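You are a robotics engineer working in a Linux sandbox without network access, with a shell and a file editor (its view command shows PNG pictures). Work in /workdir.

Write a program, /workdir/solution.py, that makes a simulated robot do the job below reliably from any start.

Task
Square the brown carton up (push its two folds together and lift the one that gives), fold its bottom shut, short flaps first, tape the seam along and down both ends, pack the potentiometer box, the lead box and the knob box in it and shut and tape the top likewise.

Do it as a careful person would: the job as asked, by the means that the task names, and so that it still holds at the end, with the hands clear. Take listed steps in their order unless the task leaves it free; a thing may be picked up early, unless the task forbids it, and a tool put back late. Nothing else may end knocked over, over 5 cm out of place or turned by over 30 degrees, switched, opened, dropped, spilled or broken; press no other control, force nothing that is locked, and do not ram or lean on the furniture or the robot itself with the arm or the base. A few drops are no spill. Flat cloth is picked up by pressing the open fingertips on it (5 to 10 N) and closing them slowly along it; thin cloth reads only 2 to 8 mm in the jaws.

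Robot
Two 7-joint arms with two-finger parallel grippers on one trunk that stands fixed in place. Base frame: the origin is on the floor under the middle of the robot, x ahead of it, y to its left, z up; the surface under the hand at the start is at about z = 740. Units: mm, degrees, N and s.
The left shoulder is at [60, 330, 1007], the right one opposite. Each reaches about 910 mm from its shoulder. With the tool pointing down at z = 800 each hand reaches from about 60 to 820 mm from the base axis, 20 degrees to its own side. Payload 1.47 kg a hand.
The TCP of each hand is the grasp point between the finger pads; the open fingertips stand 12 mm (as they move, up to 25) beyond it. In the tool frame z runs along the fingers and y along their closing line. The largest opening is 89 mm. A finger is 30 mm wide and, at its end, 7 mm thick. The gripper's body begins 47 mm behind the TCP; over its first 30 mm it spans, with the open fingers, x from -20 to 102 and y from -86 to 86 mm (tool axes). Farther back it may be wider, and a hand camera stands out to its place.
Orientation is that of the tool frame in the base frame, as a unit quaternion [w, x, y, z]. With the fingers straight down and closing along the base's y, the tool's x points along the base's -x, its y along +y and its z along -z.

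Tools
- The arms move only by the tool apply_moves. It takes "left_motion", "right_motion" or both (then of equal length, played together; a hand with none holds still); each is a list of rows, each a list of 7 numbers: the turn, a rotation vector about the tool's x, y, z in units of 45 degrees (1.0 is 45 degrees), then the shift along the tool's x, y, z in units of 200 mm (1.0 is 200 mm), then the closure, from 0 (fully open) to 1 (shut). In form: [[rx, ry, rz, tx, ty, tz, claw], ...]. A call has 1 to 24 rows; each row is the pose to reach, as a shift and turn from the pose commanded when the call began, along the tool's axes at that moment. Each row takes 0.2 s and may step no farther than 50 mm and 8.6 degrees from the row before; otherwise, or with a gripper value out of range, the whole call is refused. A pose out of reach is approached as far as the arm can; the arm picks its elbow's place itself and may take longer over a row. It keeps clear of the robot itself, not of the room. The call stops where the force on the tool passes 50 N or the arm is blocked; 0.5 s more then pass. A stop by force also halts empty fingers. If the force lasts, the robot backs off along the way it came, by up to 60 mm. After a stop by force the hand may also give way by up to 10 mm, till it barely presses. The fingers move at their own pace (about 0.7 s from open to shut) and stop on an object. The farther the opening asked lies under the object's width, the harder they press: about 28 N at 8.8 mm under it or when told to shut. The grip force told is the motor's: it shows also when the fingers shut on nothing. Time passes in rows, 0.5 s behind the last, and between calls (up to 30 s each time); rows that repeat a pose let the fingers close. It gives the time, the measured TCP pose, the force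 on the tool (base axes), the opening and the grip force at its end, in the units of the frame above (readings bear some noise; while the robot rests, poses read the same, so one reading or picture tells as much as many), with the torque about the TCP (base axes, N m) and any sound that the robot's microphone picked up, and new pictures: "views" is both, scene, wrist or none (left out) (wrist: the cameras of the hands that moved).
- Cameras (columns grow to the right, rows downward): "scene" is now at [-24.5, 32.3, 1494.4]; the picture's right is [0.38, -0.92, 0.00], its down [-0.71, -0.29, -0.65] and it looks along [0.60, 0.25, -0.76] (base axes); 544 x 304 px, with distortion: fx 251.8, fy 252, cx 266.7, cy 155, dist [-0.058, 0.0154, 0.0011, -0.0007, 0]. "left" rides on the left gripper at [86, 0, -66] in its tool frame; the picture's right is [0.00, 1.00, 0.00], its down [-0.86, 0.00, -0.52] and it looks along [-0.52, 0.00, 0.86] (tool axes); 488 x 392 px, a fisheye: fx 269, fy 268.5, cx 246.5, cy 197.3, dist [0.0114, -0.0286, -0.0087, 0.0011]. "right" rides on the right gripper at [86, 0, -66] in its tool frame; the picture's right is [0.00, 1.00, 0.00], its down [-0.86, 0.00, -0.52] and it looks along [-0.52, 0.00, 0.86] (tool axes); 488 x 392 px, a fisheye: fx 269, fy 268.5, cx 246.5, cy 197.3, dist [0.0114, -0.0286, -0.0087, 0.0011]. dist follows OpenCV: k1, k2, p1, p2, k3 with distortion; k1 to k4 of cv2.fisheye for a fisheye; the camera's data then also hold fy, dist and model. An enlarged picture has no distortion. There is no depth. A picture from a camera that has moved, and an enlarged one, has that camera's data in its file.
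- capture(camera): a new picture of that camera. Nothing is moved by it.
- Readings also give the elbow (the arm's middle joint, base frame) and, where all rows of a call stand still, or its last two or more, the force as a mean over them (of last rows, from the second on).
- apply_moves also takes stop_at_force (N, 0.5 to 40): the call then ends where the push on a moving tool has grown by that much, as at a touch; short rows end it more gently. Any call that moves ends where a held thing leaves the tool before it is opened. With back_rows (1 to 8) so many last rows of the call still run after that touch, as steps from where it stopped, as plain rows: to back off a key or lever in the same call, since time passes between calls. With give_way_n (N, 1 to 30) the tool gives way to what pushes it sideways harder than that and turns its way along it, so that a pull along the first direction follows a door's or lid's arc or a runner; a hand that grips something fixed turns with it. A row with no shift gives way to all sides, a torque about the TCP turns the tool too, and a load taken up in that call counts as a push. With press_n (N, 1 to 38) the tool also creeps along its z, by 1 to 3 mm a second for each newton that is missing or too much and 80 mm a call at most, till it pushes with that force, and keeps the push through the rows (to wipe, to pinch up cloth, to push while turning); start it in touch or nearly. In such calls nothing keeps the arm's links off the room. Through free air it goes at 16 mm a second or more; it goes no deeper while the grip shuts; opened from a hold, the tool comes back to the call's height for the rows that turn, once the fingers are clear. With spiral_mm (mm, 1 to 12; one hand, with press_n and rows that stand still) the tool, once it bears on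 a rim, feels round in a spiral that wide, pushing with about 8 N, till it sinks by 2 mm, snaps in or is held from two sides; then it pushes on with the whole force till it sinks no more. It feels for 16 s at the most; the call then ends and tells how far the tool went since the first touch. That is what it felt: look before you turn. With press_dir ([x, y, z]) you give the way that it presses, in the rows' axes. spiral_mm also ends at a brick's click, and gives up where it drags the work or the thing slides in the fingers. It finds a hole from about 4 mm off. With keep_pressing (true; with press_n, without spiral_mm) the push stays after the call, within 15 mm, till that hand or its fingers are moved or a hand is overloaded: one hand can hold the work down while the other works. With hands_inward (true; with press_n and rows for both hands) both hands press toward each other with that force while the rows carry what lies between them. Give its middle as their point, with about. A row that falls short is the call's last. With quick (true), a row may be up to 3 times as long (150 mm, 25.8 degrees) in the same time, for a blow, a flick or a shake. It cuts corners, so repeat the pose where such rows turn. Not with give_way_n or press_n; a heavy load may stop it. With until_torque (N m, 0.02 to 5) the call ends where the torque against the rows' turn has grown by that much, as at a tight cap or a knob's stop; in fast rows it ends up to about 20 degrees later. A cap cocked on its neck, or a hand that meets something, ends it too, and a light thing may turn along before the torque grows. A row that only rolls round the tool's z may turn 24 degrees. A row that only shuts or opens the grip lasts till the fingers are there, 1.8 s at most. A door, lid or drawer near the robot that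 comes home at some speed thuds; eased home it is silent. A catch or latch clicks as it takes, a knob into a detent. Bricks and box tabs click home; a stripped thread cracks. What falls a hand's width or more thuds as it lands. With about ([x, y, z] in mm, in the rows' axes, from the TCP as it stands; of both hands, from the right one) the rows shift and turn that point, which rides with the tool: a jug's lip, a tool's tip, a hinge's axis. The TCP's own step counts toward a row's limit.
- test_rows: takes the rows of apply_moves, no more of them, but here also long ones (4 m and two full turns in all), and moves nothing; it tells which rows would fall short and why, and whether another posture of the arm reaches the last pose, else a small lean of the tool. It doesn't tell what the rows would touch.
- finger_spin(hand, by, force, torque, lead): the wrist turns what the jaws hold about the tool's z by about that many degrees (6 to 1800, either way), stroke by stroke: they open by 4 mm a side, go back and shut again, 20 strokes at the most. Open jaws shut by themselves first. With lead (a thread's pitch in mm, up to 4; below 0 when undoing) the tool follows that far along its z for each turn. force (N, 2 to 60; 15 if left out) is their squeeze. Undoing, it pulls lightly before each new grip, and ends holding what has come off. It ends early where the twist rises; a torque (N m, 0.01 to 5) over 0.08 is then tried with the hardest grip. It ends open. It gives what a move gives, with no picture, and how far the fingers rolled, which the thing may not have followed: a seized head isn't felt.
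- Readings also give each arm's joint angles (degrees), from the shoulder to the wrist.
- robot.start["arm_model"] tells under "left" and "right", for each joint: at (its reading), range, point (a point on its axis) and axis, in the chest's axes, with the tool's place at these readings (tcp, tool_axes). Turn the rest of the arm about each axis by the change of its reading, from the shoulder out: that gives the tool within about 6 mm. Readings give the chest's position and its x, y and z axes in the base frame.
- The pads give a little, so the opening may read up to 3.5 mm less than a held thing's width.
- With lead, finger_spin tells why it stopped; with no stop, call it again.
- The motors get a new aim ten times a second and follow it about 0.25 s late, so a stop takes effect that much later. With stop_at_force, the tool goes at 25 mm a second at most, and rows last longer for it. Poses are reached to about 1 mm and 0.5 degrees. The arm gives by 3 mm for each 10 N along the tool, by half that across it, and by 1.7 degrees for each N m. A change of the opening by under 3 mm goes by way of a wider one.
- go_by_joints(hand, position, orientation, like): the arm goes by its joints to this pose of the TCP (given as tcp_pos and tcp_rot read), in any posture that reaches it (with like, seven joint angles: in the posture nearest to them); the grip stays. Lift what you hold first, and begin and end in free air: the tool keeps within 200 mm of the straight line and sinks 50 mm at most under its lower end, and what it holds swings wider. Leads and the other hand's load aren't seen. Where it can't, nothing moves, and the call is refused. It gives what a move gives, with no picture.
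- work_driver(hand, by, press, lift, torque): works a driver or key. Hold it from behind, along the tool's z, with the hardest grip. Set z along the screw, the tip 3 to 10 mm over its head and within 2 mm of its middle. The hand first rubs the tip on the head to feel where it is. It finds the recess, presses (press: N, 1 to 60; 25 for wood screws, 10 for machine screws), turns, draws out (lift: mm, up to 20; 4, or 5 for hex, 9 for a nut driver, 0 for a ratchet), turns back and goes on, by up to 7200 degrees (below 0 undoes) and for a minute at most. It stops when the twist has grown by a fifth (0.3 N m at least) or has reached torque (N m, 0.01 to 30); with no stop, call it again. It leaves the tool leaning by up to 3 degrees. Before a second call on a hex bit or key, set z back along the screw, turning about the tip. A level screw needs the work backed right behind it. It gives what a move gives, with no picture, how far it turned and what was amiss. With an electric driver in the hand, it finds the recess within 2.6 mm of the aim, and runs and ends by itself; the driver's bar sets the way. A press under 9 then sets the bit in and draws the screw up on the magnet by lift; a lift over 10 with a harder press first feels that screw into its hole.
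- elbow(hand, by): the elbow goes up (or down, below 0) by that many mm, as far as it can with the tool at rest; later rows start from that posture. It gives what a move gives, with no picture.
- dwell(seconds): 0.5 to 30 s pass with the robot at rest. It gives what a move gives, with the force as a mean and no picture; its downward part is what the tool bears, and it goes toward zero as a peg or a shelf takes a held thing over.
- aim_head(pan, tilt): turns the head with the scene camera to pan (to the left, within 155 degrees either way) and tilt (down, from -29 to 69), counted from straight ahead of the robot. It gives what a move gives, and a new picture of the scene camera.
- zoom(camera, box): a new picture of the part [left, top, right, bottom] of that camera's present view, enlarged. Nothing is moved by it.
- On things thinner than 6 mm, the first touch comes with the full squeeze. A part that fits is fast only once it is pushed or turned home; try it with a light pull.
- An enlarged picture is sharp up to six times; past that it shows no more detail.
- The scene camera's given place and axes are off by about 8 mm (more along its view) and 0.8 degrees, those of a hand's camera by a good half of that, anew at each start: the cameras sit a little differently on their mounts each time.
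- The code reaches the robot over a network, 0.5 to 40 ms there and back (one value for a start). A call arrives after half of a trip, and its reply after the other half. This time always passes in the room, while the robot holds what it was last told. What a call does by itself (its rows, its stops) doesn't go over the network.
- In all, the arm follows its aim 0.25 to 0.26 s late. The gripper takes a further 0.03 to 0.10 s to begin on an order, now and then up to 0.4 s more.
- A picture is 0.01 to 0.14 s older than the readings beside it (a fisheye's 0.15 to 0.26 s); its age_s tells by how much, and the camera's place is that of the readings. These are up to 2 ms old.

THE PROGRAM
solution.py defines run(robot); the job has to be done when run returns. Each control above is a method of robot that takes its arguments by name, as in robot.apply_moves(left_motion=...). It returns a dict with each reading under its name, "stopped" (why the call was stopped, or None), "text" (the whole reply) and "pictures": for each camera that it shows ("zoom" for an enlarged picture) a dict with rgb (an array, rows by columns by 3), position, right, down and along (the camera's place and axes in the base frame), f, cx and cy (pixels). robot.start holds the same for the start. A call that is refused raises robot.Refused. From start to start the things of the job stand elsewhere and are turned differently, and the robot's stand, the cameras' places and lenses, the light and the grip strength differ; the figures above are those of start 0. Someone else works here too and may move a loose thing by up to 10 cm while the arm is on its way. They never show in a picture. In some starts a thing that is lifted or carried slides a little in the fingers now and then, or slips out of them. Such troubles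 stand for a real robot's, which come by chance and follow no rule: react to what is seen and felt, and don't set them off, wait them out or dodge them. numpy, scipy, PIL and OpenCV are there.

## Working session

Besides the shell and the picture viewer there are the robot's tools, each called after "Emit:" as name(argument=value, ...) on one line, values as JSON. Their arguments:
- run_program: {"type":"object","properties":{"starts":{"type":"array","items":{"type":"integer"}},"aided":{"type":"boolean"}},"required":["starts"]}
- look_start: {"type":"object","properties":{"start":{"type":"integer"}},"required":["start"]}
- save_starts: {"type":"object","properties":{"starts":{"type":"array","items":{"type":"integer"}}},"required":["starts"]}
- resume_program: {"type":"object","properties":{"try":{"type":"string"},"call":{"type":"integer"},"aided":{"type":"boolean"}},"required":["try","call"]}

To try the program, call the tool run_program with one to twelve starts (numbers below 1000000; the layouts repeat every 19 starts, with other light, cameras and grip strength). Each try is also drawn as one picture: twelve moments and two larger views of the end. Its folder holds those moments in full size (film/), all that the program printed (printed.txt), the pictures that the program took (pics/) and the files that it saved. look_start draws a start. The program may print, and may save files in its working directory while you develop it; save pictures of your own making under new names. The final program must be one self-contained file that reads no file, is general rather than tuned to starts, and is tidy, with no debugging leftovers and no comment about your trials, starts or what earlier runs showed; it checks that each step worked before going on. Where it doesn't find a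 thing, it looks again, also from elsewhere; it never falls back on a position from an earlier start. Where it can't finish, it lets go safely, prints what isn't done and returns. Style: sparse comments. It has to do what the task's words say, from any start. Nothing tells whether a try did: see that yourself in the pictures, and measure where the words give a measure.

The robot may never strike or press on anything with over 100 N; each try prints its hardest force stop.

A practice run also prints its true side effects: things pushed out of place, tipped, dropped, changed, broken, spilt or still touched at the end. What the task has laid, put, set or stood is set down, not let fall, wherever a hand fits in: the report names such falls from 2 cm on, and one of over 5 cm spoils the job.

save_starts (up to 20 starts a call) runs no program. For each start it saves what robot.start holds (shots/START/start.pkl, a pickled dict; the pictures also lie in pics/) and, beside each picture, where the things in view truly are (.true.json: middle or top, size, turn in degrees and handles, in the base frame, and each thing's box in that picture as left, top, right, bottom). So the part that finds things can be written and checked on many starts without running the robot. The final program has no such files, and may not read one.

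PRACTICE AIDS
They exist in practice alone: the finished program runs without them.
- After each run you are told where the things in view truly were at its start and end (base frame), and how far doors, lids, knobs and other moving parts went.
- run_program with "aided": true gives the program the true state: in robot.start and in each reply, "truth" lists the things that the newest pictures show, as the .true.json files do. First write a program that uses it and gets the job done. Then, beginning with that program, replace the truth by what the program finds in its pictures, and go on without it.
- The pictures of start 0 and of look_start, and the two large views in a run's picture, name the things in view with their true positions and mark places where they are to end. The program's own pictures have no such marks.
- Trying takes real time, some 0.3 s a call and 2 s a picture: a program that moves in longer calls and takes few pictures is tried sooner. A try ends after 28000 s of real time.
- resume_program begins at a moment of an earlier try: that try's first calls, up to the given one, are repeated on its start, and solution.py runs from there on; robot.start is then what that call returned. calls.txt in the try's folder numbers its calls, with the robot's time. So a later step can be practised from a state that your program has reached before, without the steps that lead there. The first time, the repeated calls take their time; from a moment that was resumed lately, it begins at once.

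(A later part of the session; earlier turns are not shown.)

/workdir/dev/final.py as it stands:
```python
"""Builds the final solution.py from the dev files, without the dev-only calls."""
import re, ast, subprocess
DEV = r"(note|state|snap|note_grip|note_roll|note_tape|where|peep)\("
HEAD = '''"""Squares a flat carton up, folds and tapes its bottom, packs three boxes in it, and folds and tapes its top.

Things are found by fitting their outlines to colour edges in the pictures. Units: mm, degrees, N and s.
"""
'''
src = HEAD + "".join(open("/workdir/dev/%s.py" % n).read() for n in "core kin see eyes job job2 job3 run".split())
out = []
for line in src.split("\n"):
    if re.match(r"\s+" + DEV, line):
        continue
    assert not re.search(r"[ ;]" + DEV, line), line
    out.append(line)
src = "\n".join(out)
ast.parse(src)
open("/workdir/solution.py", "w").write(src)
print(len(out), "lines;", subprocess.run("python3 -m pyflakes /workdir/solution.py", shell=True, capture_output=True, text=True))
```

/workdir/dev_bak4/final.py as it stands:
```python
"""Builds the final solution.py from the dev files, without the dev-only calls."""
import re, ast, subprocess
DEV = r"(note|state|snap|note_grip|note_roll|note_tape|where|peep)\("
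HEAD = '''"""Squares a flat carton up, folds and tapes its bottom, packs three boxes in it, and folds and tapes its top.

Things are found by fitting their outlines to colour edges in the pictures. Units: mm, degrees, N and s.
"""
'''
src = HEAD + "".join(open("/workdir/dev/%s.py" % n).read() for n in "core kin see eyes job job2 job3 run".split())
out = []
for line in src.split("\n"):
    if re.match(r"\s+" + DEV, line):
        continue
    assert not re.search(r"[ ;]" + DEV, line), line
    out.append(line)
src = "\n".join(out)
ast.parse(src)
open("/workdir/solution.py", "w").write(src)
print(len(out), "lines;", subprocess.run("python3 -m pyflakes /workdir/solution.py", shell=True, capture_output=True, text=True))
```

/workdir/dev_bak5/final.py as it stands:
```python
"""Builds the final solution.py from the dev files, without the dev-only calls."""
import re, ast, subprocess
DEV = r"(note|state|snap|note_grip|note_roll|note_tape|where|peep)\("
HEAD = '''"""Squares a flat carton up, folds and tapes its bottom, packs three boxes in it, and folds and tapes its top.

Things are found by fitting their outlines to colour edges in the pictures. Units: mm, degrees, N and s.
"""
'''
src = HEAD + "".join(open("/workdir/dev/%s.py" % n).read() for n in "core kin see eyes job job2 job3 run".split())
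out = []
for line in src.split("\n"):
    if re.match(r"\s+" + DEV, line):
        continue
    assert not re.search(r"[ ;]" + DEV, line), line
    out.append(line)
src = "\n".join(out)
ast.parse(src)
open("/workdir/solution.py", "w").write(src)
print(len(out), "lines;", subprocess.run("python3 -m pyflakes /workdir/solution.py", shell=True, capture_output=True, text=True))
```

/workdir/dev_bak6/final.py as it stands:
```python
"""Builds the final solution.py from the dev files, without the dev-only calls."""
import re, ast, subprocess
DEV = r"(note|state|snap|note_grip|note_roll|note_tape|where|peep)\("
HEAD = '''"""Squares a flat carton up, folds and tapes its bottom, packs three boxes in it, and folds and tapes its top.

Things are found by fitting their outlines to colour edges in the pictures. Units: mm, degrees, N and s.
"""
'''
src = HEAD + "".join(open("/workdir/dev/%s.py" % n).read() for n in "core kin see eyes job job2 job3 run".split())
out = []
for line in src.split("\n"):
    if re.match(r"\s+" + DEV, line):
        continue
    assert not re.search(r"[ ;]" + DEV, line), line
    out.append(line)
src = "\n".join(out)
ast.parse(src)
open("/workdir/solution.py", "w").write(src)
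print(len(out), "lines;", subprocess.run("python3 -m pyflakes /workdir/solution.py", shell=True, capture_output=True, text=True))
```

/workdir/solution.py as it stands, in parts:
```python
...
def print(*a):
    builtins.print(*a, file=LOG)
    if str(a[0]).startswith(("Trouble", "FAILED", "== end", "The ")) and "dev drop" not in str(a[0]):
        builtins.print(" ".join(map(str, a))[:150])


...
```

Emit:
run_program(starts=[2,3,5,6,7,9,11,13,16,17], aided=true)

```text
start 2: the program ran to its end; ended at 1073 s after 652 calls; force stops 0; side effects: none; picture: runs/069_start2/film.png
truly, at the start (base frame, mm): brown carton middle [488.0, 153.0, 742.0], turned -86.0 degrees; potentiometer box middle [382.0, 337.0, 760.0], turned 104.0 degrees; brown carton inside top [444.0, 150.0, 818.0], turned -86.0 degrees; lead box middle [595.0, 304.0, 760.0], turned -1.0 degrees; knob box middle [603.0, 405.0, 760.0], turned 16.0 degrees; brown carton back bottom flap middle [409.0, -2.0, 751.0], turned to 0.0 degrees (shut 90.0, open 0.0); brown carton back wall middle [498.0, 4.0, 751.0], turned to 178.0 degrees (shut 90.0, open 0.0); brown carton front bottom flap middle [400.0, 147.0, 742.0], turned to 0.0 degrees (shut 90.0, open 0.0); brown carton left bottom flap middle [401.0, 183.0, 748.0], turned to 0.0 degrees (shut 90.0, open 0.0); brown carton left wall middle [486.0, 188.0, 748.0], turned to 2.0 degrees (shut 90.0, open 0.0); brown carton back top flap middle [587.0, 10.0, 751.0], turned to 0.0 degrees (shut 90.0, open 0.0); brown carton front top flap middle [577.0, 159.0, 742.0], turned to 0.0 degrees (shut 90.0, open 0.0); brown carton left top flap middle [571.0, 194.0, 748.0], turned to 0.0 degrees (shut 90.0, open 0.0)
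truly, at the end (base frame, mm): brown carton middle [520.0, -45.0, 792.0], turned -180.0 degrees; brown carton back top flap middle [513.0, 71.0, 843.0], turned to 89.8 degrees (shut 90.0, open 0.0); brown carton right top flap middle [443.0, 33.0, 839.0], turned to 89.7 degrees (shut 90.0, open 0.0)
truly, parts that move: brown carton back bottom flap turns from 90 (shut) to 0 (open) degrees: 0 at the start, 0 to 90.6 on the way, 90 at the end; brown carton back wall turns from 90 (shut) to 0 (open) degrees: 178 at the start, 45 to 178 on the way, 92.6 at the end; brown carton front bottom flap turns from 90 (shut) to 0 (open) degrees: 0 at the start, 0 to 90.4 on the way, 90 at the end; brown carton left bottom flap turns from 90 (shut) to 0 (open) degrees: 0 at the start, 0 to 161.7 on the way, 89.7 at the end; brown carton left wall turns from 90 (shut) to 0 (open) degrees: 2 at the start, 2 to 135 on the way, 87.4 at the end; brown carton back top flap turns from 90 (shut) to 0 (open) degrees: 0 at the start, -70.6 to 89.8 on the way, 89.8 at the end; brown carton front top flap turns from 90 (shut) to 0 (open) degrees: 0 at the start, -70 to 90 on the way, 90 at the end; brown carton left top flap turns from 90 (shut) to 0 (open) degrees: 0 at the start, -0.2 to 106.1 on the way, 89.7 at the end
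Trouble: a move was stopped: stopped in row 3 (right hand): the held thing left the tool; the commanded pose is now the measured one
Trouble: a move was stopped: stopped in row 13 (left hand): the held thing left the tool; the commanded pose is now the measured one
== end: call 652 t=1072

start 3: the program ran to its end; ended at 1102 s after 708 calls; force stops 0; side effects: none; picture: runs/069_start3/film.png
truly, at the start (base frame, mm): brown carton middle [418.0, 37.0, 742.0], turned -90.0 degrees; potentiometer box middle [280.0, 212.0, 760.0], turned 80.0 degrees; brown carton inside top [373.0, 37.0, 818.0], turned -90.0 degrees; lead box middle [473.0, 255.0, 760.0], turned 47.0 degrees; knob box middle [639.0, 287.0, 760.0], turned -114.0 degrees; brown carton left top flap middle [503.0, 73.0, 748.0], turned to 0.0 degrees (shut 90.0, open 0.0); brown carton front top flap middle [507.0, 37.0, 742.0], turned to 0.0 degrees (shut 90.0, open 0.0); brown carton left wall middle [418.0, 73.0, 748.0], turned to 2.0 degrees (shut 90.0, open 0.0); brown carton back top flap middle [507.0, -113.0, 751.0], turned to 0.0 degrees (shut 90.0, open 0.0); brown carton back wall middle [418.0, -112.0, 751.0], turned to 178.0 degrees (shut 90.0, open 0.0); brown carton left bottom flap middle [333.0, 73.0, 748.0], turned to 0.0 degrees (shut 90.0, open 0.0); brown carton front bottom flap middle [329.0, 37.0, 742.0], turned to 0.0 degrees (shut 90.0, open 0.0); brown carton back bottom flap middle [329.0, -112.0, 751.0], turned to 0.0 degrees (shut 90.0, open 0.0); carton leaflet middle [797.0, -38.0, 873.0], turned -90.0 degrees; red tape gun middle [447.0, -374.0, 769.0], turned 10.0 degrees
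truly, at the end (base frame, mm): brown carton middle [515.0, -57.0, 792.0], turned 178.0 degrees; brown carton back top flap middle [512.0, 59.0, 843.0], turned to 90.1 degrees (shut 90.0, open 0.0)
truly, parts that move: brown carton left top flap turns from 90 (shut) to 0 (open) degrees: 0 at the start, -0.1 to 108.7 on the way, 89.8 at the end; brown carton front top flap turns from 90 (shut) to 0 (open) degrees: 0 at the start, -68.5 to 90.1 on the way, 90.1 at the end; brown carton left wall turns from 90 (shut) to 0 (open) degrees: 2 at the start, 2 to 135 on the way, 87.4 at the end; brown carton back top flap turns from 90 (shut) to 0 (open) degrees: 0 at the start, -82.2 to 90.1 on the way, 90.1 at the end; brown carton back wall turns from 90 (shut) to 0 (open) degrees: 178 at the start, 45 to 178 on the way, 92.6 at the end; brown carton left bottom flap turns from 90 (shut) to 0 (open) degrees: 0 at the start, 0 to 158.7 on the way, 89.7 at the end; brown carton front bottom flap turns from 90 (shut) to 0 (open) degrees: 0 at the start, 0 to 90.4 on the way, 90 at the end; brown carton back bottom flap turns from 90 (shut) to 0 (open) degrees: 0 at the start, 0 to 90.5 on the way, 90 at the end
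Trouble: the knob box can't be gripped
== end: call 708 t=1102

start 5: the program ran to its end; ended at 955 s after 596 calls; force stops 0; side effects: none; picture: runs/069_start5/film.png
truly, at the start (base frame, mm): potentiometer box middle [399.0, 385.0, 760.0], turned -99.0 degrees; brown carton inside top [513.0, 53.0, 818.0], turned -108.0 degrees; lead box middle [393.0, 209.0, 760.0], turned 16.0 degrees; knob box middle [561.0, 241.0, 760.0], turned -44.0 degrees; brown carton back bottom flap middle [424.0, -75.0, 751.0], turned to 0.0 degrees (shut 90.0, open 0.0); brown carton back wall middle [508.0, -103.0, 751.0], turned to 178.0 degrees (shut 90.0, open 0.0); brown carton back top flap middle [593.0, -131.0, 751.0], turned to 0.0 degrees (shut 90.0, open 0.0); brown carton front bottom flap middle [471.0, 67.0, 742.0], turned to 0.0 degrees (shut 90.0, open 0.0); brown carton left bottom flap middle [486.0, 99.0, 748.0], turned to 0.0 degrees (shut 90.0, open 0.0); brown carton left wall middle [567.0, 72.0, 748.0], turned to 2.0 degrees (shut 90.0, open 0.0); brown carton front top flap middle [640.0, 11.0, 742.0], turned to 0.0 degrees (shut 90.0, open 0.0); brown carton left top flap middle [647.0, 45.0, 748.0], turned to 0.0 degrees (shut 90.0, open 0.0); red tape gun middle [487.0, -413.0, 769.0], turned 10.0 degrees; carton leaflet middle [841.0, -24.0, 873.0], turned -85.0 degrees
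truly, at the end (base frame, mm): brown carton middle [515.0, -46.0, 792.0], turned 179.0 degrees; brown carton back top flap middle [510.0, 70.0, 843.0], turned to 89.7 degrees (shut 90.0, open 0.0); brown carton right top flap middle [439.0, 34.0, 839.0], turned to 89.7 degrees (shut 90.0, open 0.0)
truly, parts that move: brown carton back bottom flap turns from 90 (shut) to 0 (open) degrees: 0 at the start, 0 to 90.6 on the way, 90 at the end; brown carton back wall turns from 90 (shut) to 0 (open) degrees: 178 at the start, 45 to 178 on the way, 92.6 at the end; brown carton back top flap turns from 90 (shut) to 0 (open) degrees: 0 at the start, -71 to 89.7 on the way, 89.7 at the end; brown carton front bottom flap turns from 90 (shut) to 0 (open) degrees: 0 at the start, 0 to 90.4 on the way, 90 at the end; brown carton left bottom flap turns from 90 (shut) to 0 (open) degrees: 0 at the start, 0 to 160.4 on the way, 89.7 at the end; brown carton left wall turns from 90 (shut) to 0 (open) degrees: 2 at the start, 2 to 135 on the way, 87.4 at the end; brown carton front top flap turns from 90 (shut) to 0 (open) degrees: 0 at the start, -70.2 to 89.8 on the way, 89.7 at the end; brown carton left top flap turns from 90 (shut) to 0 (open) degrees: 0 at the start, -0.7 to 105.2 on the way, 89.7 at the end
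== end: call 596 t=955

start 6: the program ran to its end; ended at 972 s after 590 calls; force stops 0; side effects: none; picture: runs/069_start6/film.png
truly, at the start (base frame, mm): brown carton middle [475.0, 9.0, 742.0], turned -77.0 degrees; potentiometer box middle [450.0, 393.0, 760.0], turned 82.0 degrees; brown carton inside top [432.0, -1.0, 818.0], turned -77.0 degrees; lead box middle [447.0, 210.0, 760.0], turned 81.0 degrees; knob box middle [641.0, 286.0, 760.0], turned 20.0 degrees; brown carton left bottom flap middle [384.0, 24.0, 748.0], turned to 0.0 degrees (shut 90.0, open 0.0); brown carton front bottom flap middle [389.0, -11.0, 742.0], turned to 0.0 degrees (shut 90.0, open 0.0); brown carton left wall middle [467.0, 43.0, 748.0], turned to 2.0 degrees (shut 90.0, open 0.0); brown carton back bottom flap middle [424.0, -157.0, 751.0], turned to 0.0 degrees (shut 90.0, open 0.0); brown carton back wall middle [510.0, -136.0, 751.0], turned to 178.0 degrees (shut 90.0, open 0.0); brown carton left top flap middle [550.0, 63.0, 748.0], turned to 0.0 degrees (shut 90.0, open 0.0); brown carton front top flap middle [562.0, 30.0, 742.0], turned to 0.0 degrees (shut 90.0, open 0.0); brown carton back top flap middle [596.0, -116.0, 751.0], turned to 0.0 degrees (shut 90.0, open 0.0)
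truly, at the end (base frame, mm): brown carton middle [516.0, -54.0, 792.0], turned 180.0 degrees; brown carton back top flap middle [510.0, 61.0, 843.0], turned to 90.0 degrees (shut 90.0, open 0.0)
truly, parts that move: brown carton left bottom flap turns from 90 (shut) to 0 (open) degrees: 0 at the start, 0 to 159.5 on the way, 89.7 at the end; brown carton front bottom flap turns from 90 (shut) to 0 (open) degrees: 0 at the start, 0 to 90.4 on the way, 90 at the end; brown carton left wall turns from 90 (shut) to 0 (open) degrees: 2 at the start, 2 to 135 on the way, 87.4 at the end; brown carton back bottom flap turns from 90 (shut) to 0 (open) degrees: 0 at the start, 0 to 90.5 on the way, 90 at the end; brown carton back wall turns from 90 (shut) to 0 (open) degrees: 178 at the start, 45 to 178 on the way, 92.6 at the end; brown carton left top flap turns from 90 (shut) to 0 (open) degrees: 0 at the start, -0.5 to 104.6 on the way, 89.7 at the end; brown carton front top flap turns from 90 (shut) to 0 (open) degrees: 0 at the start, -72.2 to 90 on the way, 90 at the end; brown carton back top flap turns from 90 (shut) to 0 (open) degrees: 0 at the start, -70.1 to 90 on the way, 90 at the end
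== end: call 590 t=972

start 7: the program ran to its end; ended at 953 s after 570 calls; force stops 0; side effects: none; picture: runs/069_start7/film.png
truly, at the start (base frame, mm): brown carton middle [387.0, 84.0, 742.0], turned -53.0 degrees; potentiometer box middle [322.0, 373.0, 760.0], turned 36.0 degrees; brown carton inside top [352.0, 57.0, 818.0], turned -53.0 degrees; lead box middle [499.0, 290.0, 760.0], turned 115.0 degrees; knob box middle [621.0, 297.0, 760.0], turned -51.0 degrees; brown carton back top flap middle [549.0, 19.0, 751.0], turned to 0.0 degrees (shut 90.0, open 0.0); brown carton back wall middle [478.0, -35.0, 751.0], turned to 178.0 degrees (shut 90.0, open 0.0); carton leaflet middle [762.0, -34.0, 873.0], turned -106.0 degrees; brown carton back bottom flap middle [408.0, -89.0, 751.0], turned to 0.0 degrees (shut 90.0, open 0.0); brown carton front top flap middle [458.0, 138.0, 742.0], turned to 0.0 degrees (shut 90.0, open 0.0); brown carton left top flap middle [434.0, 164.0, 748.0], turned to 0.0 degrees (shut 90.0, open 0.0); brown carton left wall middle [366.0, 112.0, 748.0], turned to 2.0 degrees (shut 90.0, open 0.0); brown carton front bottom flap middle [317.0, 30.0, 742.0], turned to 0.0 degrees (shut 90.0, open 0.0); brown carton left bottom flap middle [299.0, 61.0, 748.0], turned to 0.0 degrees (shut 90.0, open 0.0)
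truly, at the end (base frame, mm): brown carton middle [493.0, -44.0, 792.0], turned 179.0 degrees; brown carton back top flap middle [488.0, 72.0, 843.0], turned to 89.4 degrees (shut 90.0, open 0.0); brown carton right top flap middle [417.0, 35.0, 839.0], turned to 89.7 degrees (shut 90.0, open 0.0)
truly, parts that move: brown carton back top flap turns from 90 (shut) to 0 (open) degrees: 0 at the start, -72.3 to 89.4 on the way, 89.4 at the end; brown carton back wall turns from 90 (shut) to 0 (open) degrees: 178 at the start, 45 to 178 on the way, 92.6 at the end; brown carton back bottom flap turns from 90 (shut) to 0 (open) degrees: 0 at the start, 0 to 90.6 on the way, 90 at the end; brown carton front top flap turns from 90 (shut) to 0 (open) degrees: 0 at the start, -71.2 to 89.5 on the way, 89.5 at the end; brown carton left top flap turns from 90 (shut) to 0 (open) degrees: 0 at the start, -0.8 to 105.4 on the way, 89.7 at the end; brown carton left wall turns from 90 (shut) to 0 (open) degrees: 2 at the start, 2 to 135 on the way, 87.4 at the end; brown carton front bottom flap turns from 90 (shut) to 0 (open) degrees: 0 at the start, 0 to 90.4 on the way, 90 at the end; brown carton left bottom flap turns from 90 (shut) to 0 (open) degrees: 0 at the start, 0 to 159.8 on the way, 89.7 at the end
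== end: call 570 t=952

start 9: the program ran to its end; ended at 1010 s after 609 calls; force stops 0; side effects: none; picture: runs/069_start9/film.png
truly, at the start (base frame, mm): brown carton middle [593.0, 0.0, 742.0], turned -87.0 degrees; potentiometer box middle [491.0, 197.0, 760.0], turned -95.0 degrees; brown carton inside top [548.0, -2.0, 818.0], turned -87.0 degrees; lead box middle [598.0, 328.0, 760.0], turned -76.0 degrees; knob box middle [718.0, 244.0, 760.0], turned -130.0 degrees; brown carton back bottom flap middle [511.0, -154.0, 751.0], turned to 0.0 degrees (shut 90.0, open 0.0); brown carton front bottom flap middle [504.0, -4.0, 742.0], turned to 0.0 degrees (shut 90.0, open 0.0); brown carton left bottom flap middle [506.0, 31.0, 748.0], turned to 0.0 degrees (shut 90.0, open 0.0); brown carton back wall middle [600.0, -150.0, 751.0], turned to 178.0 degrees (shut 90.0, open 0.0); brown carton left wall middle [591.0, 35.0, 748.0], turned to 2.0 degrees (shut 90.0, open 0.0); brown carton back top flap middle [688.0, -146.0, 751.0], turned to 0.0 degrees (shut 90.0, open 0.0); brown carton front top flap middle [682.0, 4.0, 742.0], turned to 0.0 degrees (shut 90.0, open 0.0); brown carton left top flap middle [676.0, 39.0, 748.0], turned to 0.0 degrees (shut 90.0, open 0.0); red tape gun middle [591.0, -337.0, 769.0], turned 24.0 degrees
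truly, at the end (base frame, mm): brown carton middle [518.0, -51.0, 792.0], turned 178.0 degrees; brown carton back top flap middle [515.0, 65.0, 843.0], turned to 90.0 degrees (shut 90.0, open 0.0)
truly, parts that move: brown carton back bottom flap turns from 90 (shut) to 0 (open) degrees: 0 at the start, 0 to 90.6 on the way, 90 at the end; brown carton front bottom flap turns from 90 (shut) to 0 (open) degrees: 0 at the start, 0 to 90.4 on the way, 90 at the end; brown carton left bottom flap turns from 90 (shut) to 0 (open) degrees: 0 at the start, 0 to 161 on the way, 89.7 at the end; brown carton back wall turns from 90 (shut) to 0 (open) degrees: 178 at the start, 45 to 178 on the way, 92.6 at the end; brown carton left wall turns from 90 (shut) to 0 (open) degrees: 2 at the start, 2 to 135 on the way, 87.4 at the end; brown carton back top flap turns from 90 (shut) to 0 (open) degrees: 0 at the start, -72.2 to 90 on the way, 90 at the end; brown carton front top flap turns from 90 (shut) to 0 (open) degrees: 0 at the start, -70 to 90.1 on the way, 90 at the end; brown carton left top flap turns from 90 (shut) to 0 (open) degrees: 0 at the start, -0.7 to 106.2 on the way, 89.7 at the end
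== end: call 609 t=1010

start 11: the program ran to its end; ended at 950 s after 571 calls; force stops 0; side effects: none; picture: runs/069_start11/film.png
truly, at the start (base frame, mm): potentiometer box middle [377.0, 364.0, 760.0], turned 142.0 degrees; brown carton inside top [468.0, 68.0, 818.0], turned -120.0 degrees; lead box middle [531.0, 295.0, 760.0], turned -89.0 degrees; knob box middle [639.0, 256.0, 760.0], turned 141.0 degrees; brown carton back wall middle [431.0, -84.0, 751.0], turned to 178.0 degrees (shut 90.0, open 0.0); brown carton back top flap middle [508.0, -129.0, 751.0], turned to 0.0 degrees (shut 90.0, open 0.0); brown carton back bottom flap middle [354.0, -40.0, 751.0], turned to 0.0 degrees (shut 90.0, open 0.0); brown carton front top flap middle [583.0, 0.0, 742.0], turned to 0.0 degrees (shut 90.0, open 0.0); brown carton left wall middle [524.0, 75.0, 748.0], turned to 2.0 degrees (shut 90.0, open 0.0); brown carton front bottom flap middle [430.0, 90.0, 742.0], turned to 0.0 degrees (shut 90.0, open 0.0); brown carton left top flap middle [597.0, 33.0, 748.0], turned to 0.0 degrees (shut 90.0, open 0.0); brown carton left bottom flap middle [451.0, 118.0, 748.0], turned to 0.0 degrees (shut 90.0, open 0.0); carton leaflet middle [808.0, -40.0, 873.0], turned -99.0 degrees; red tape gun middle [571.0, -369.0, 769.0], turned 0.0 degrees
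truly, at the end (base frame, mm): brown carton middle [520.0, -41.0, 792.0], turned -180.0 degrees; brown carton back top flap middle [513.0, 75.0, 843.0], turned to 89.9 degrees (shut 90.0, open 0.0); brown carton right top flap middle [443.0, 37.0, 839.0], turned to 89.7 degrees (shut 90.0, open 0.0)
truly, parts that move: brown carton back wall turns from 90 (shut) to 0 (open) degrees: 178 at the start, 45 to 178 on the way, 92.6 at the end; brown carton back top flap turns from 90 (shut) to 0 (open) degrees: 0 at the start, -72.1 to 90 on the way, 89.9 at the end; brown carton back bottom flap turns from 90 (shut) to 0 (open) degrees: 0 at the start, 0 to 90.6 on the way, 90 at the end; brown carton front top flap turns from 90 (shut) to 0 (open) degrees: 0 at the start, -69.9 to 90 on the way, 90 at the end; brown carton left wall turns from 90 (shut) to 0 (open) degrees: 2 at the start, 2 to 135 on the way, 87.4 at the end; brown carton front bottom flap turns from 90 (shut) to 0 (open) degrees: 0 at the start, 0 to 90.4 on the way, 90 at the end; brown carton left top flap turns from 90 (shut) to 0 (open) degrees: 0 at the start, 0 to 105.4 on the way, 89.7 at the end; brown carton left bottom flap turns from 90 (shut) to 0 (open) degrees: 0 at the start, 0 to 162.8 on the way, 89.7 at the end
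== end: call 571 t=950

start 13: the program ran to its end; ended at 971 s after 582 calls; force stops 0; side effects: none; picture: runs/069_start13/film.png
truly, at the start (base frame, mm): brown carton middle [524.0, 53.0, 742.0], turned -126.0 degrees; potentiometer box middle [292.0, 242.0, 760.0], turned 92.0 degrees; brown carton inside top [488.0, 79.0, 818.0], turned -126.0 degrees; lead box middle [411.0, 292.0, 760.0], turned 129.0 degrees; knob box middle [561.0, 295.0, 760.0], turned 147.0 degrees; brown carton back wall middle [437.0, -69.0, 751.0], turned to 178.0 degrees (shut 90.0, open 0.0); brown carton back bottom flap middle [365.0, -18.0, 751.0], turned to 0.0 degrees (shut 90.0, open 0.0); brown carton back top flap middle [509.0, -121.0, 751.0], turned to 0.0 degrees (shut 90.0, open 0.0); brown carton left wall middle [544.0, 81.0, 748.0], turned to 2.0 degrees (shut 90.0, open 0.0); brown carton front bottom flap middle [452.0, 104.0, 742.0], turned to 0.0 degrees (shut 90.0, open 0.0); brown carton right bottom flap middle [347.0, -49.0, 744.0], turned to -0.0 degrees (shut 90.0, open 0.0); brown carton left bottom flap middle [475.0, 131.0, 748.0], turned to 0.0 degrees (shut 90.0, open 0.0); brown carton front top flap middle [596.0, 1.0, 742.0], turned to 0.0 degrees (shut 90.0, open 0.0); brown carton left top flap middle [614.0, 32.0, 748.0], turned to 0.0 degrees (shut 90.0, open 0.0); carton leaflet middle [795.0, -32.0, 873.0], turned -96.0 degrees; red tape gun middle [429.0, -372.0, 769.0], turned 22.0 degrees
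truly, at the end (base frame, mm): brown carton middle [520.0, -42.0, 792.0], turned -179.0 degrees; brown carton back top flap middle [512.0, 73.0, 843.0], turned to 89.9 degrees (shut 90.0, open 0.0); brown carton right top flap middle [442.0, 35.0, 839.0], turned to 89.7 degrees (shut 90.0, open 0.0)
truly, parts that move: brown carton back wall turns from 90 (shut) to 0 (open) degrees: 178 at the start, 45 to 178 on the way, 92.6 at the end; brown carton back bottom flap turns from 90 (shut) to 0 (open) degrees: 0 at the start, 0 to 90.3 on the way, 90 at the end; brown carton back top flap turns from 90 (shut) to 0 (open) degrees: 0 at the start, -70.7 to 89.9 on the way, 89.9 at the end; brown carton left wall turns from 90 (shut) to 0 (open) degrees: 2 at the start, 2 to 135 on the way, 87.4 at the end; brown carton front bottom flap turns from 90 (shut) to 0 (open) degrees: 0 at the start, 0 to 90.4 on the way, 90 at the end; brown carton right bottom flap turns from 90 (shut) to 0 (open) degrees: -0 at the start, -0 to 172 on the way, 89.7 at the end; brown carton left bottom flap turns from 90 (shut) to 0 (open) degrees: 0 at the start, 0 to 162.6 on the way, 89.7 at the end; brown carton front top flap turns from 90 (shut) to 0 (open) degrees: 0 at the start, -71.3 to 90 on the way, 90 at the end
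== end: call 582 t=971

start 16: the program ran to its end; ended at 942 s after 566 calls; force stops 0; side effects: none; picture: runs/069_start16/film.png
truly, at the start (base frame, mm): brown carton middle [554.0, -17.0, 742.0], turned -75.0 degrees; potentiometer box middle [438.0, 361.0, 760.0], turned 174.0 degrees; brown carton inside top [511.0, -29.0, 818.0], turned -75.0 degrees; lead box middle [489.0, 243.0, 760.0], turned -81.0 degrees; knob box middle [660.0, 322.0, 760.0], turned -27.0 degrees; brown carton left wall middle [545.0, 17.0, 748.0], turned to 2.0 degrees (shut 90.0, open 0.0); brown carton left bottom flap middle [463.0, -5.0, 748.0], turned to 0.0 degrees (shut 90.0, open 0.0); brown carton front bottom flap middle [469.0, -40.0, 742.0], turned to 0.0 degrees (shut 90.0, open 0.0); brown carton left top flap middle [628.0, 38.0, 748.0], turned to 0.0 degrees (shut 90.0, open 0.0); brown carton front top flap middle [640.0, 5.0, 742.0], turned to 0.0 degrees (shut 90.0, open 0.0); brown carton back wall middle [593.0, -162.0, 751.0], turned to 178.0 degrees (shut 90.0, open 0.0); brown carton back bottom flap middle [507.0, -185.0, 751.0], turned to 0.0 degrees (shut 90.0, open 0.0); brown carton back top flap middle [679.0, -139.0, 751.0], turned to 0.0 degrees (shut 90.0, open 0.0)
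truly, at the end (base frame, mm): brown carton middle [528.0, -54.0, 792.0], turned -178.0 degrees; brown carton back top flap middle [518.0, 61.0, 843.0], turned to 89.9 degrees (shut 90.0, open 0.0)
truly, parts that move: brown carton left wall turns from 90 (shut) to 0 (open) degrees: 2 at the start, 2 to 135 on the way, 87.4 at the end; brown carton left bottom flap turns from 90 (shut) to 0 (open) degrees: 0 at the start, 0 to 160.4 on the way, 89.7 at the end; brown carton front bottom flap turns from 90 (shut) to 0 (open) degrees: 0 at the start, 0 to 90.4 on the way, 90 at the end; brown carton left top flap turns from 90 (shut) to 0 (open) degrees: 0 at the start, 0 to 106.7 on the way, 89.7 at the end; brown carton front top flap turns from 90 (shut) to 0 (open) degrees: 0 at the start, -70.7 to 90.1 on the way, 90 at the end; brown carton back wall turns from 90 (shut) to 0 (open) degrees: 178 at the start, 45 to 178 on the way, 92.6 at the end; brown carton back bottom flap turns from 90 (shut) to 0 (open) degrees: 0 at the start, 0 to 90.6 on the way, 90 at the end; brown carton back top flap turns from 90 (shut) to 0 (open) degrees: 0 at the start, -70.6 to 90 on the way, 89.9 at the end
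== end: call 566 t=942

start 17: the program ran to its end; ended at 929 s after 543 calls; force stops 0; side effects: none; picture: runs/069_start17/film.png
truly, at the start (base frame, mm): brown carton middle [468.0, 87.0, 742.0], turned -90.0 degrees; potentiometer box middle [353.0, 400.0, 760.0], turned 176.0 degrees; brown carton inside top [423.0, 87.0, 818.0], turned -90.0 degrees; lead box middle [492.0, 354.0, 760.0], turned 102.0 degrees; knob box middle [649.0, 271.0, 760.0], turned 50.0 degrees; brown carton back wall middle [468.0, -62.0, 751.0], turned to 178.0 degrees (shut 90.0, open 0.0); brown carton back bottom flap middle [379.0, -62.0, 751.0], turned to 0.0 degrees (shut 90.0, open 0.0); brown carton back top flap middle [557.0, -62.0, 751.0], turned to 0.0 degrees (shut 90.0, open 0.0); brown carton left wall middle [468.0, 123.0, 748.0], turned to 2.0 degrees (shut 90.0, open 0.0); brown carton front bottom flap middle [379.0, 87.0, 742.0], turned to 0.0 degrees (shut 90.0, open 0.0); brown carton front top flap middle [557.0, 87.0, 742.0], turned to 0.0 degrees (shut 90.0, open 0.0); brown carton left bottom flap middle [383.0, 123.0, 748.0], turned to 0.0 degrees (shut 90.0, open 0.0); brown carton left top flap middle [553.0, 123.0, 748.0], turned to 0.0 degrees (shut 90.0, open 0.0); red tape gun middle [497.0, -324.0, 769.0], turned 10.0 degrees; carton leaflet middle [847.0, 13.0, 873.0], turned -90.0 degrees
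truly, at the end (base frame, mm): brown carton middle [516.0, -40.0, 792.0], turned -179.0 degrees; brown carton back top flap middle [507.0, 75.0, 843.0], turned to 90.1 degrees (shut 90.0, open 0.0); brown carton right top flap middle [437.0, 37.0, 839.0], turned to 89.9 degrees (shut 90.0, open 0.0)
truly, parts that move: brown carton back wall turns from 90 (shut) to 0 (open) degrees: 178 at the start, 45 to 178 on the way, 92.6 at the end; brown carton back bottom flap turns from 90 (shut) to 0 (open) degrees: 0 at the start, 0 to 90.6 on the way, 90 at the end; brown carton back top flap turns from 90 (shut) to 0 (open) degrees: 0 at the start, -73.1 to 90.2 on the way, 90.1 at the end; brown carton left wall turns from 90 (shut) to 0 (open) degrees: 2 at the start, 2 to 135 on the way, 87.4 at the end; brown carton front bottom flap turns from 90 (shut) to 0 (open) degrees: 0 at the start, 0 to 90.5 on the way, 90 at the end; brown carton front top flap turns from 90 (shut) to 0 (open) degrees: 0 at the start, -71.2 to 90.3 on the way, 90.2 at the end; brown carton left bottom flap turns from 90 (shut) to 0 (open) degrees: 0 at the start, 0 to 165 on the way, 89.7 at the end; brown carton left top flap turns from 90 (shut) to 0 (open) degrees: 0 at the start, -0.6 to 102.3 on the way, 89.9 at the end
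Trouble: a move was stopped: stopped in row 3 (left hand): the held thing left the tool; the commanded pose is now the measured one
== end: call 543 t=928
```

```bash
cd /workdir && cp -r dev dev_bak7 && ls && ls runs | tail -15
```

```text
__pycache__
dev
dev_bak1
dev_bak2
dev_bak3
dev_bak4
dev_bak5
dev_bak6
dev_bak7
pics
runs
shots
solution.py
start0
068_start2
068_start5
068_start6
068_start7
068_start9
069_start11
069_start13
069_start16
069_start17
069_start2
069_start3
069_start5
069_start6
069_start7
069_start9
```

```bash
cd /workdir && python3 dev/final.py && wc -l solution.py && python3 -m pyflakes solution.py; grep -n "#" solution.py | head -80
```

```text
1694 lines; CompletedProcess(args='python3 -m pyflakes /workdir/solution.py', returncode=1, stdout='', stderr='
python3.13: No module named pyflakes\n')
1693 solution.py
179:            # a finger that comes free of what it pushed is reported like a lost load, a squeeze now and then like a block
766:# the gun's frame in the hand's: held aslant, its handle's end bears on the gripper and can't sink
866:        # the left elbow swings over with the hand well inward, clear of the wall
1339:            # the plate hides the root of the handle, which draws the fit towards the nose
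1400:            # held down at its far end, the carton neither tips nor slides as the roller rounds the near edge
1637:            # a push that lags behind the face's normal means that the roller isn't round the edge yet
python3.13: No module named pyflakes
```

```bash
cd /workdir && cat > /tmp/unused.py <<'E'
import ast,re,collections,builtins
src=open('/workdir/solution.py').read()
t=ast.parse(src)
loads=collections.Counter()
for n in ast.walk(t):
    if isinstance(n,ast.Name) and isinstance(n.ctx,ast.Load): loads[n.id]+=1
    if isinstance(n,ast.Attribute) and isinstance(n.ctx,ast.Load): loads[n.attr]+=1
defs=set()
for n in ast.walk(t):
    if isinstance(n,(ast.FunctionDef,ast.ClassDef)):
        defs.add(n.name)
        if not loads[n.name] and not n.name.startswith('__'): print('unused def',n.name,n.lineno)
    if isinstance(n,ast.Name) and isinstance(n.ctx,ast.Store):
        defs.add(n.id)
    if isinstance(n,ast.arg): defs.add(n.arg)
    if isinstance(n,ast.alias): 
        nm=(n.asname or n.name).split('.')[0]; defs.add(nm)
        if not loads[nm]: print('unused import',nm)
    if isinstance(n,ast.ExceptHandler) and n.name: defs.add(n.name)
    if isinstance(n,ast.Attribute) and isinstance(n.ctx,ast.Store) and not loads[n.attr]: print('unused attr',n.attr,n.lineno)
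for n in t.body:
    if isinstance(n,ast.Assign):
        for m in ast.walk(n):
            if isinstance(m,ast.Name) and isinstance(m.ctx,ast.Store) and not loads[m.id]: print('unused global',m.id,m.lineno)
for n in ast.walk(t):
    if isinstance(n,ast.Name) and isinstance(n.ctx,ast.Load) and n.id not in defs and not hasattr(builtins,n.id): print('undefined',n.id,n.lineno)
for f in ast.walk(t):
    if isinstance(f,ast.FunctionDef):
        st={m.id for m in ast.walk(f) if isinstance(m,ast.Name) and isinstance(m.ctx,ast.Store)}|{a.arg for a in f.args.args}
        ld={m.id for m in ast.walk(f) if isinstance(m,ast.Name) and isinstance(m.ctx,ast.Load)}
        u=[x for x in st-ld if x not in('_','self')]
        if u: print('unused local',f.name,u)
E
python3 /tmp/unused.py; grep -n "truth\|open(\|pickle\|print(" solution.py; awk '{ if (length($0)>140) c++ } END {print c" long lines"}' solution.py
```

```text
unused local likely_places ['score']
792:                print(f"Trouble: {trouble}")
921:    def pop_open(self):
994:                self.pop_open()
1691:            print(f"Stopped, since {trouble}. Not done: {', '.join(name for name, *_ in steps[done:])}.")
1693:    print("The carton is packed and taped.")
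10 long lines
```

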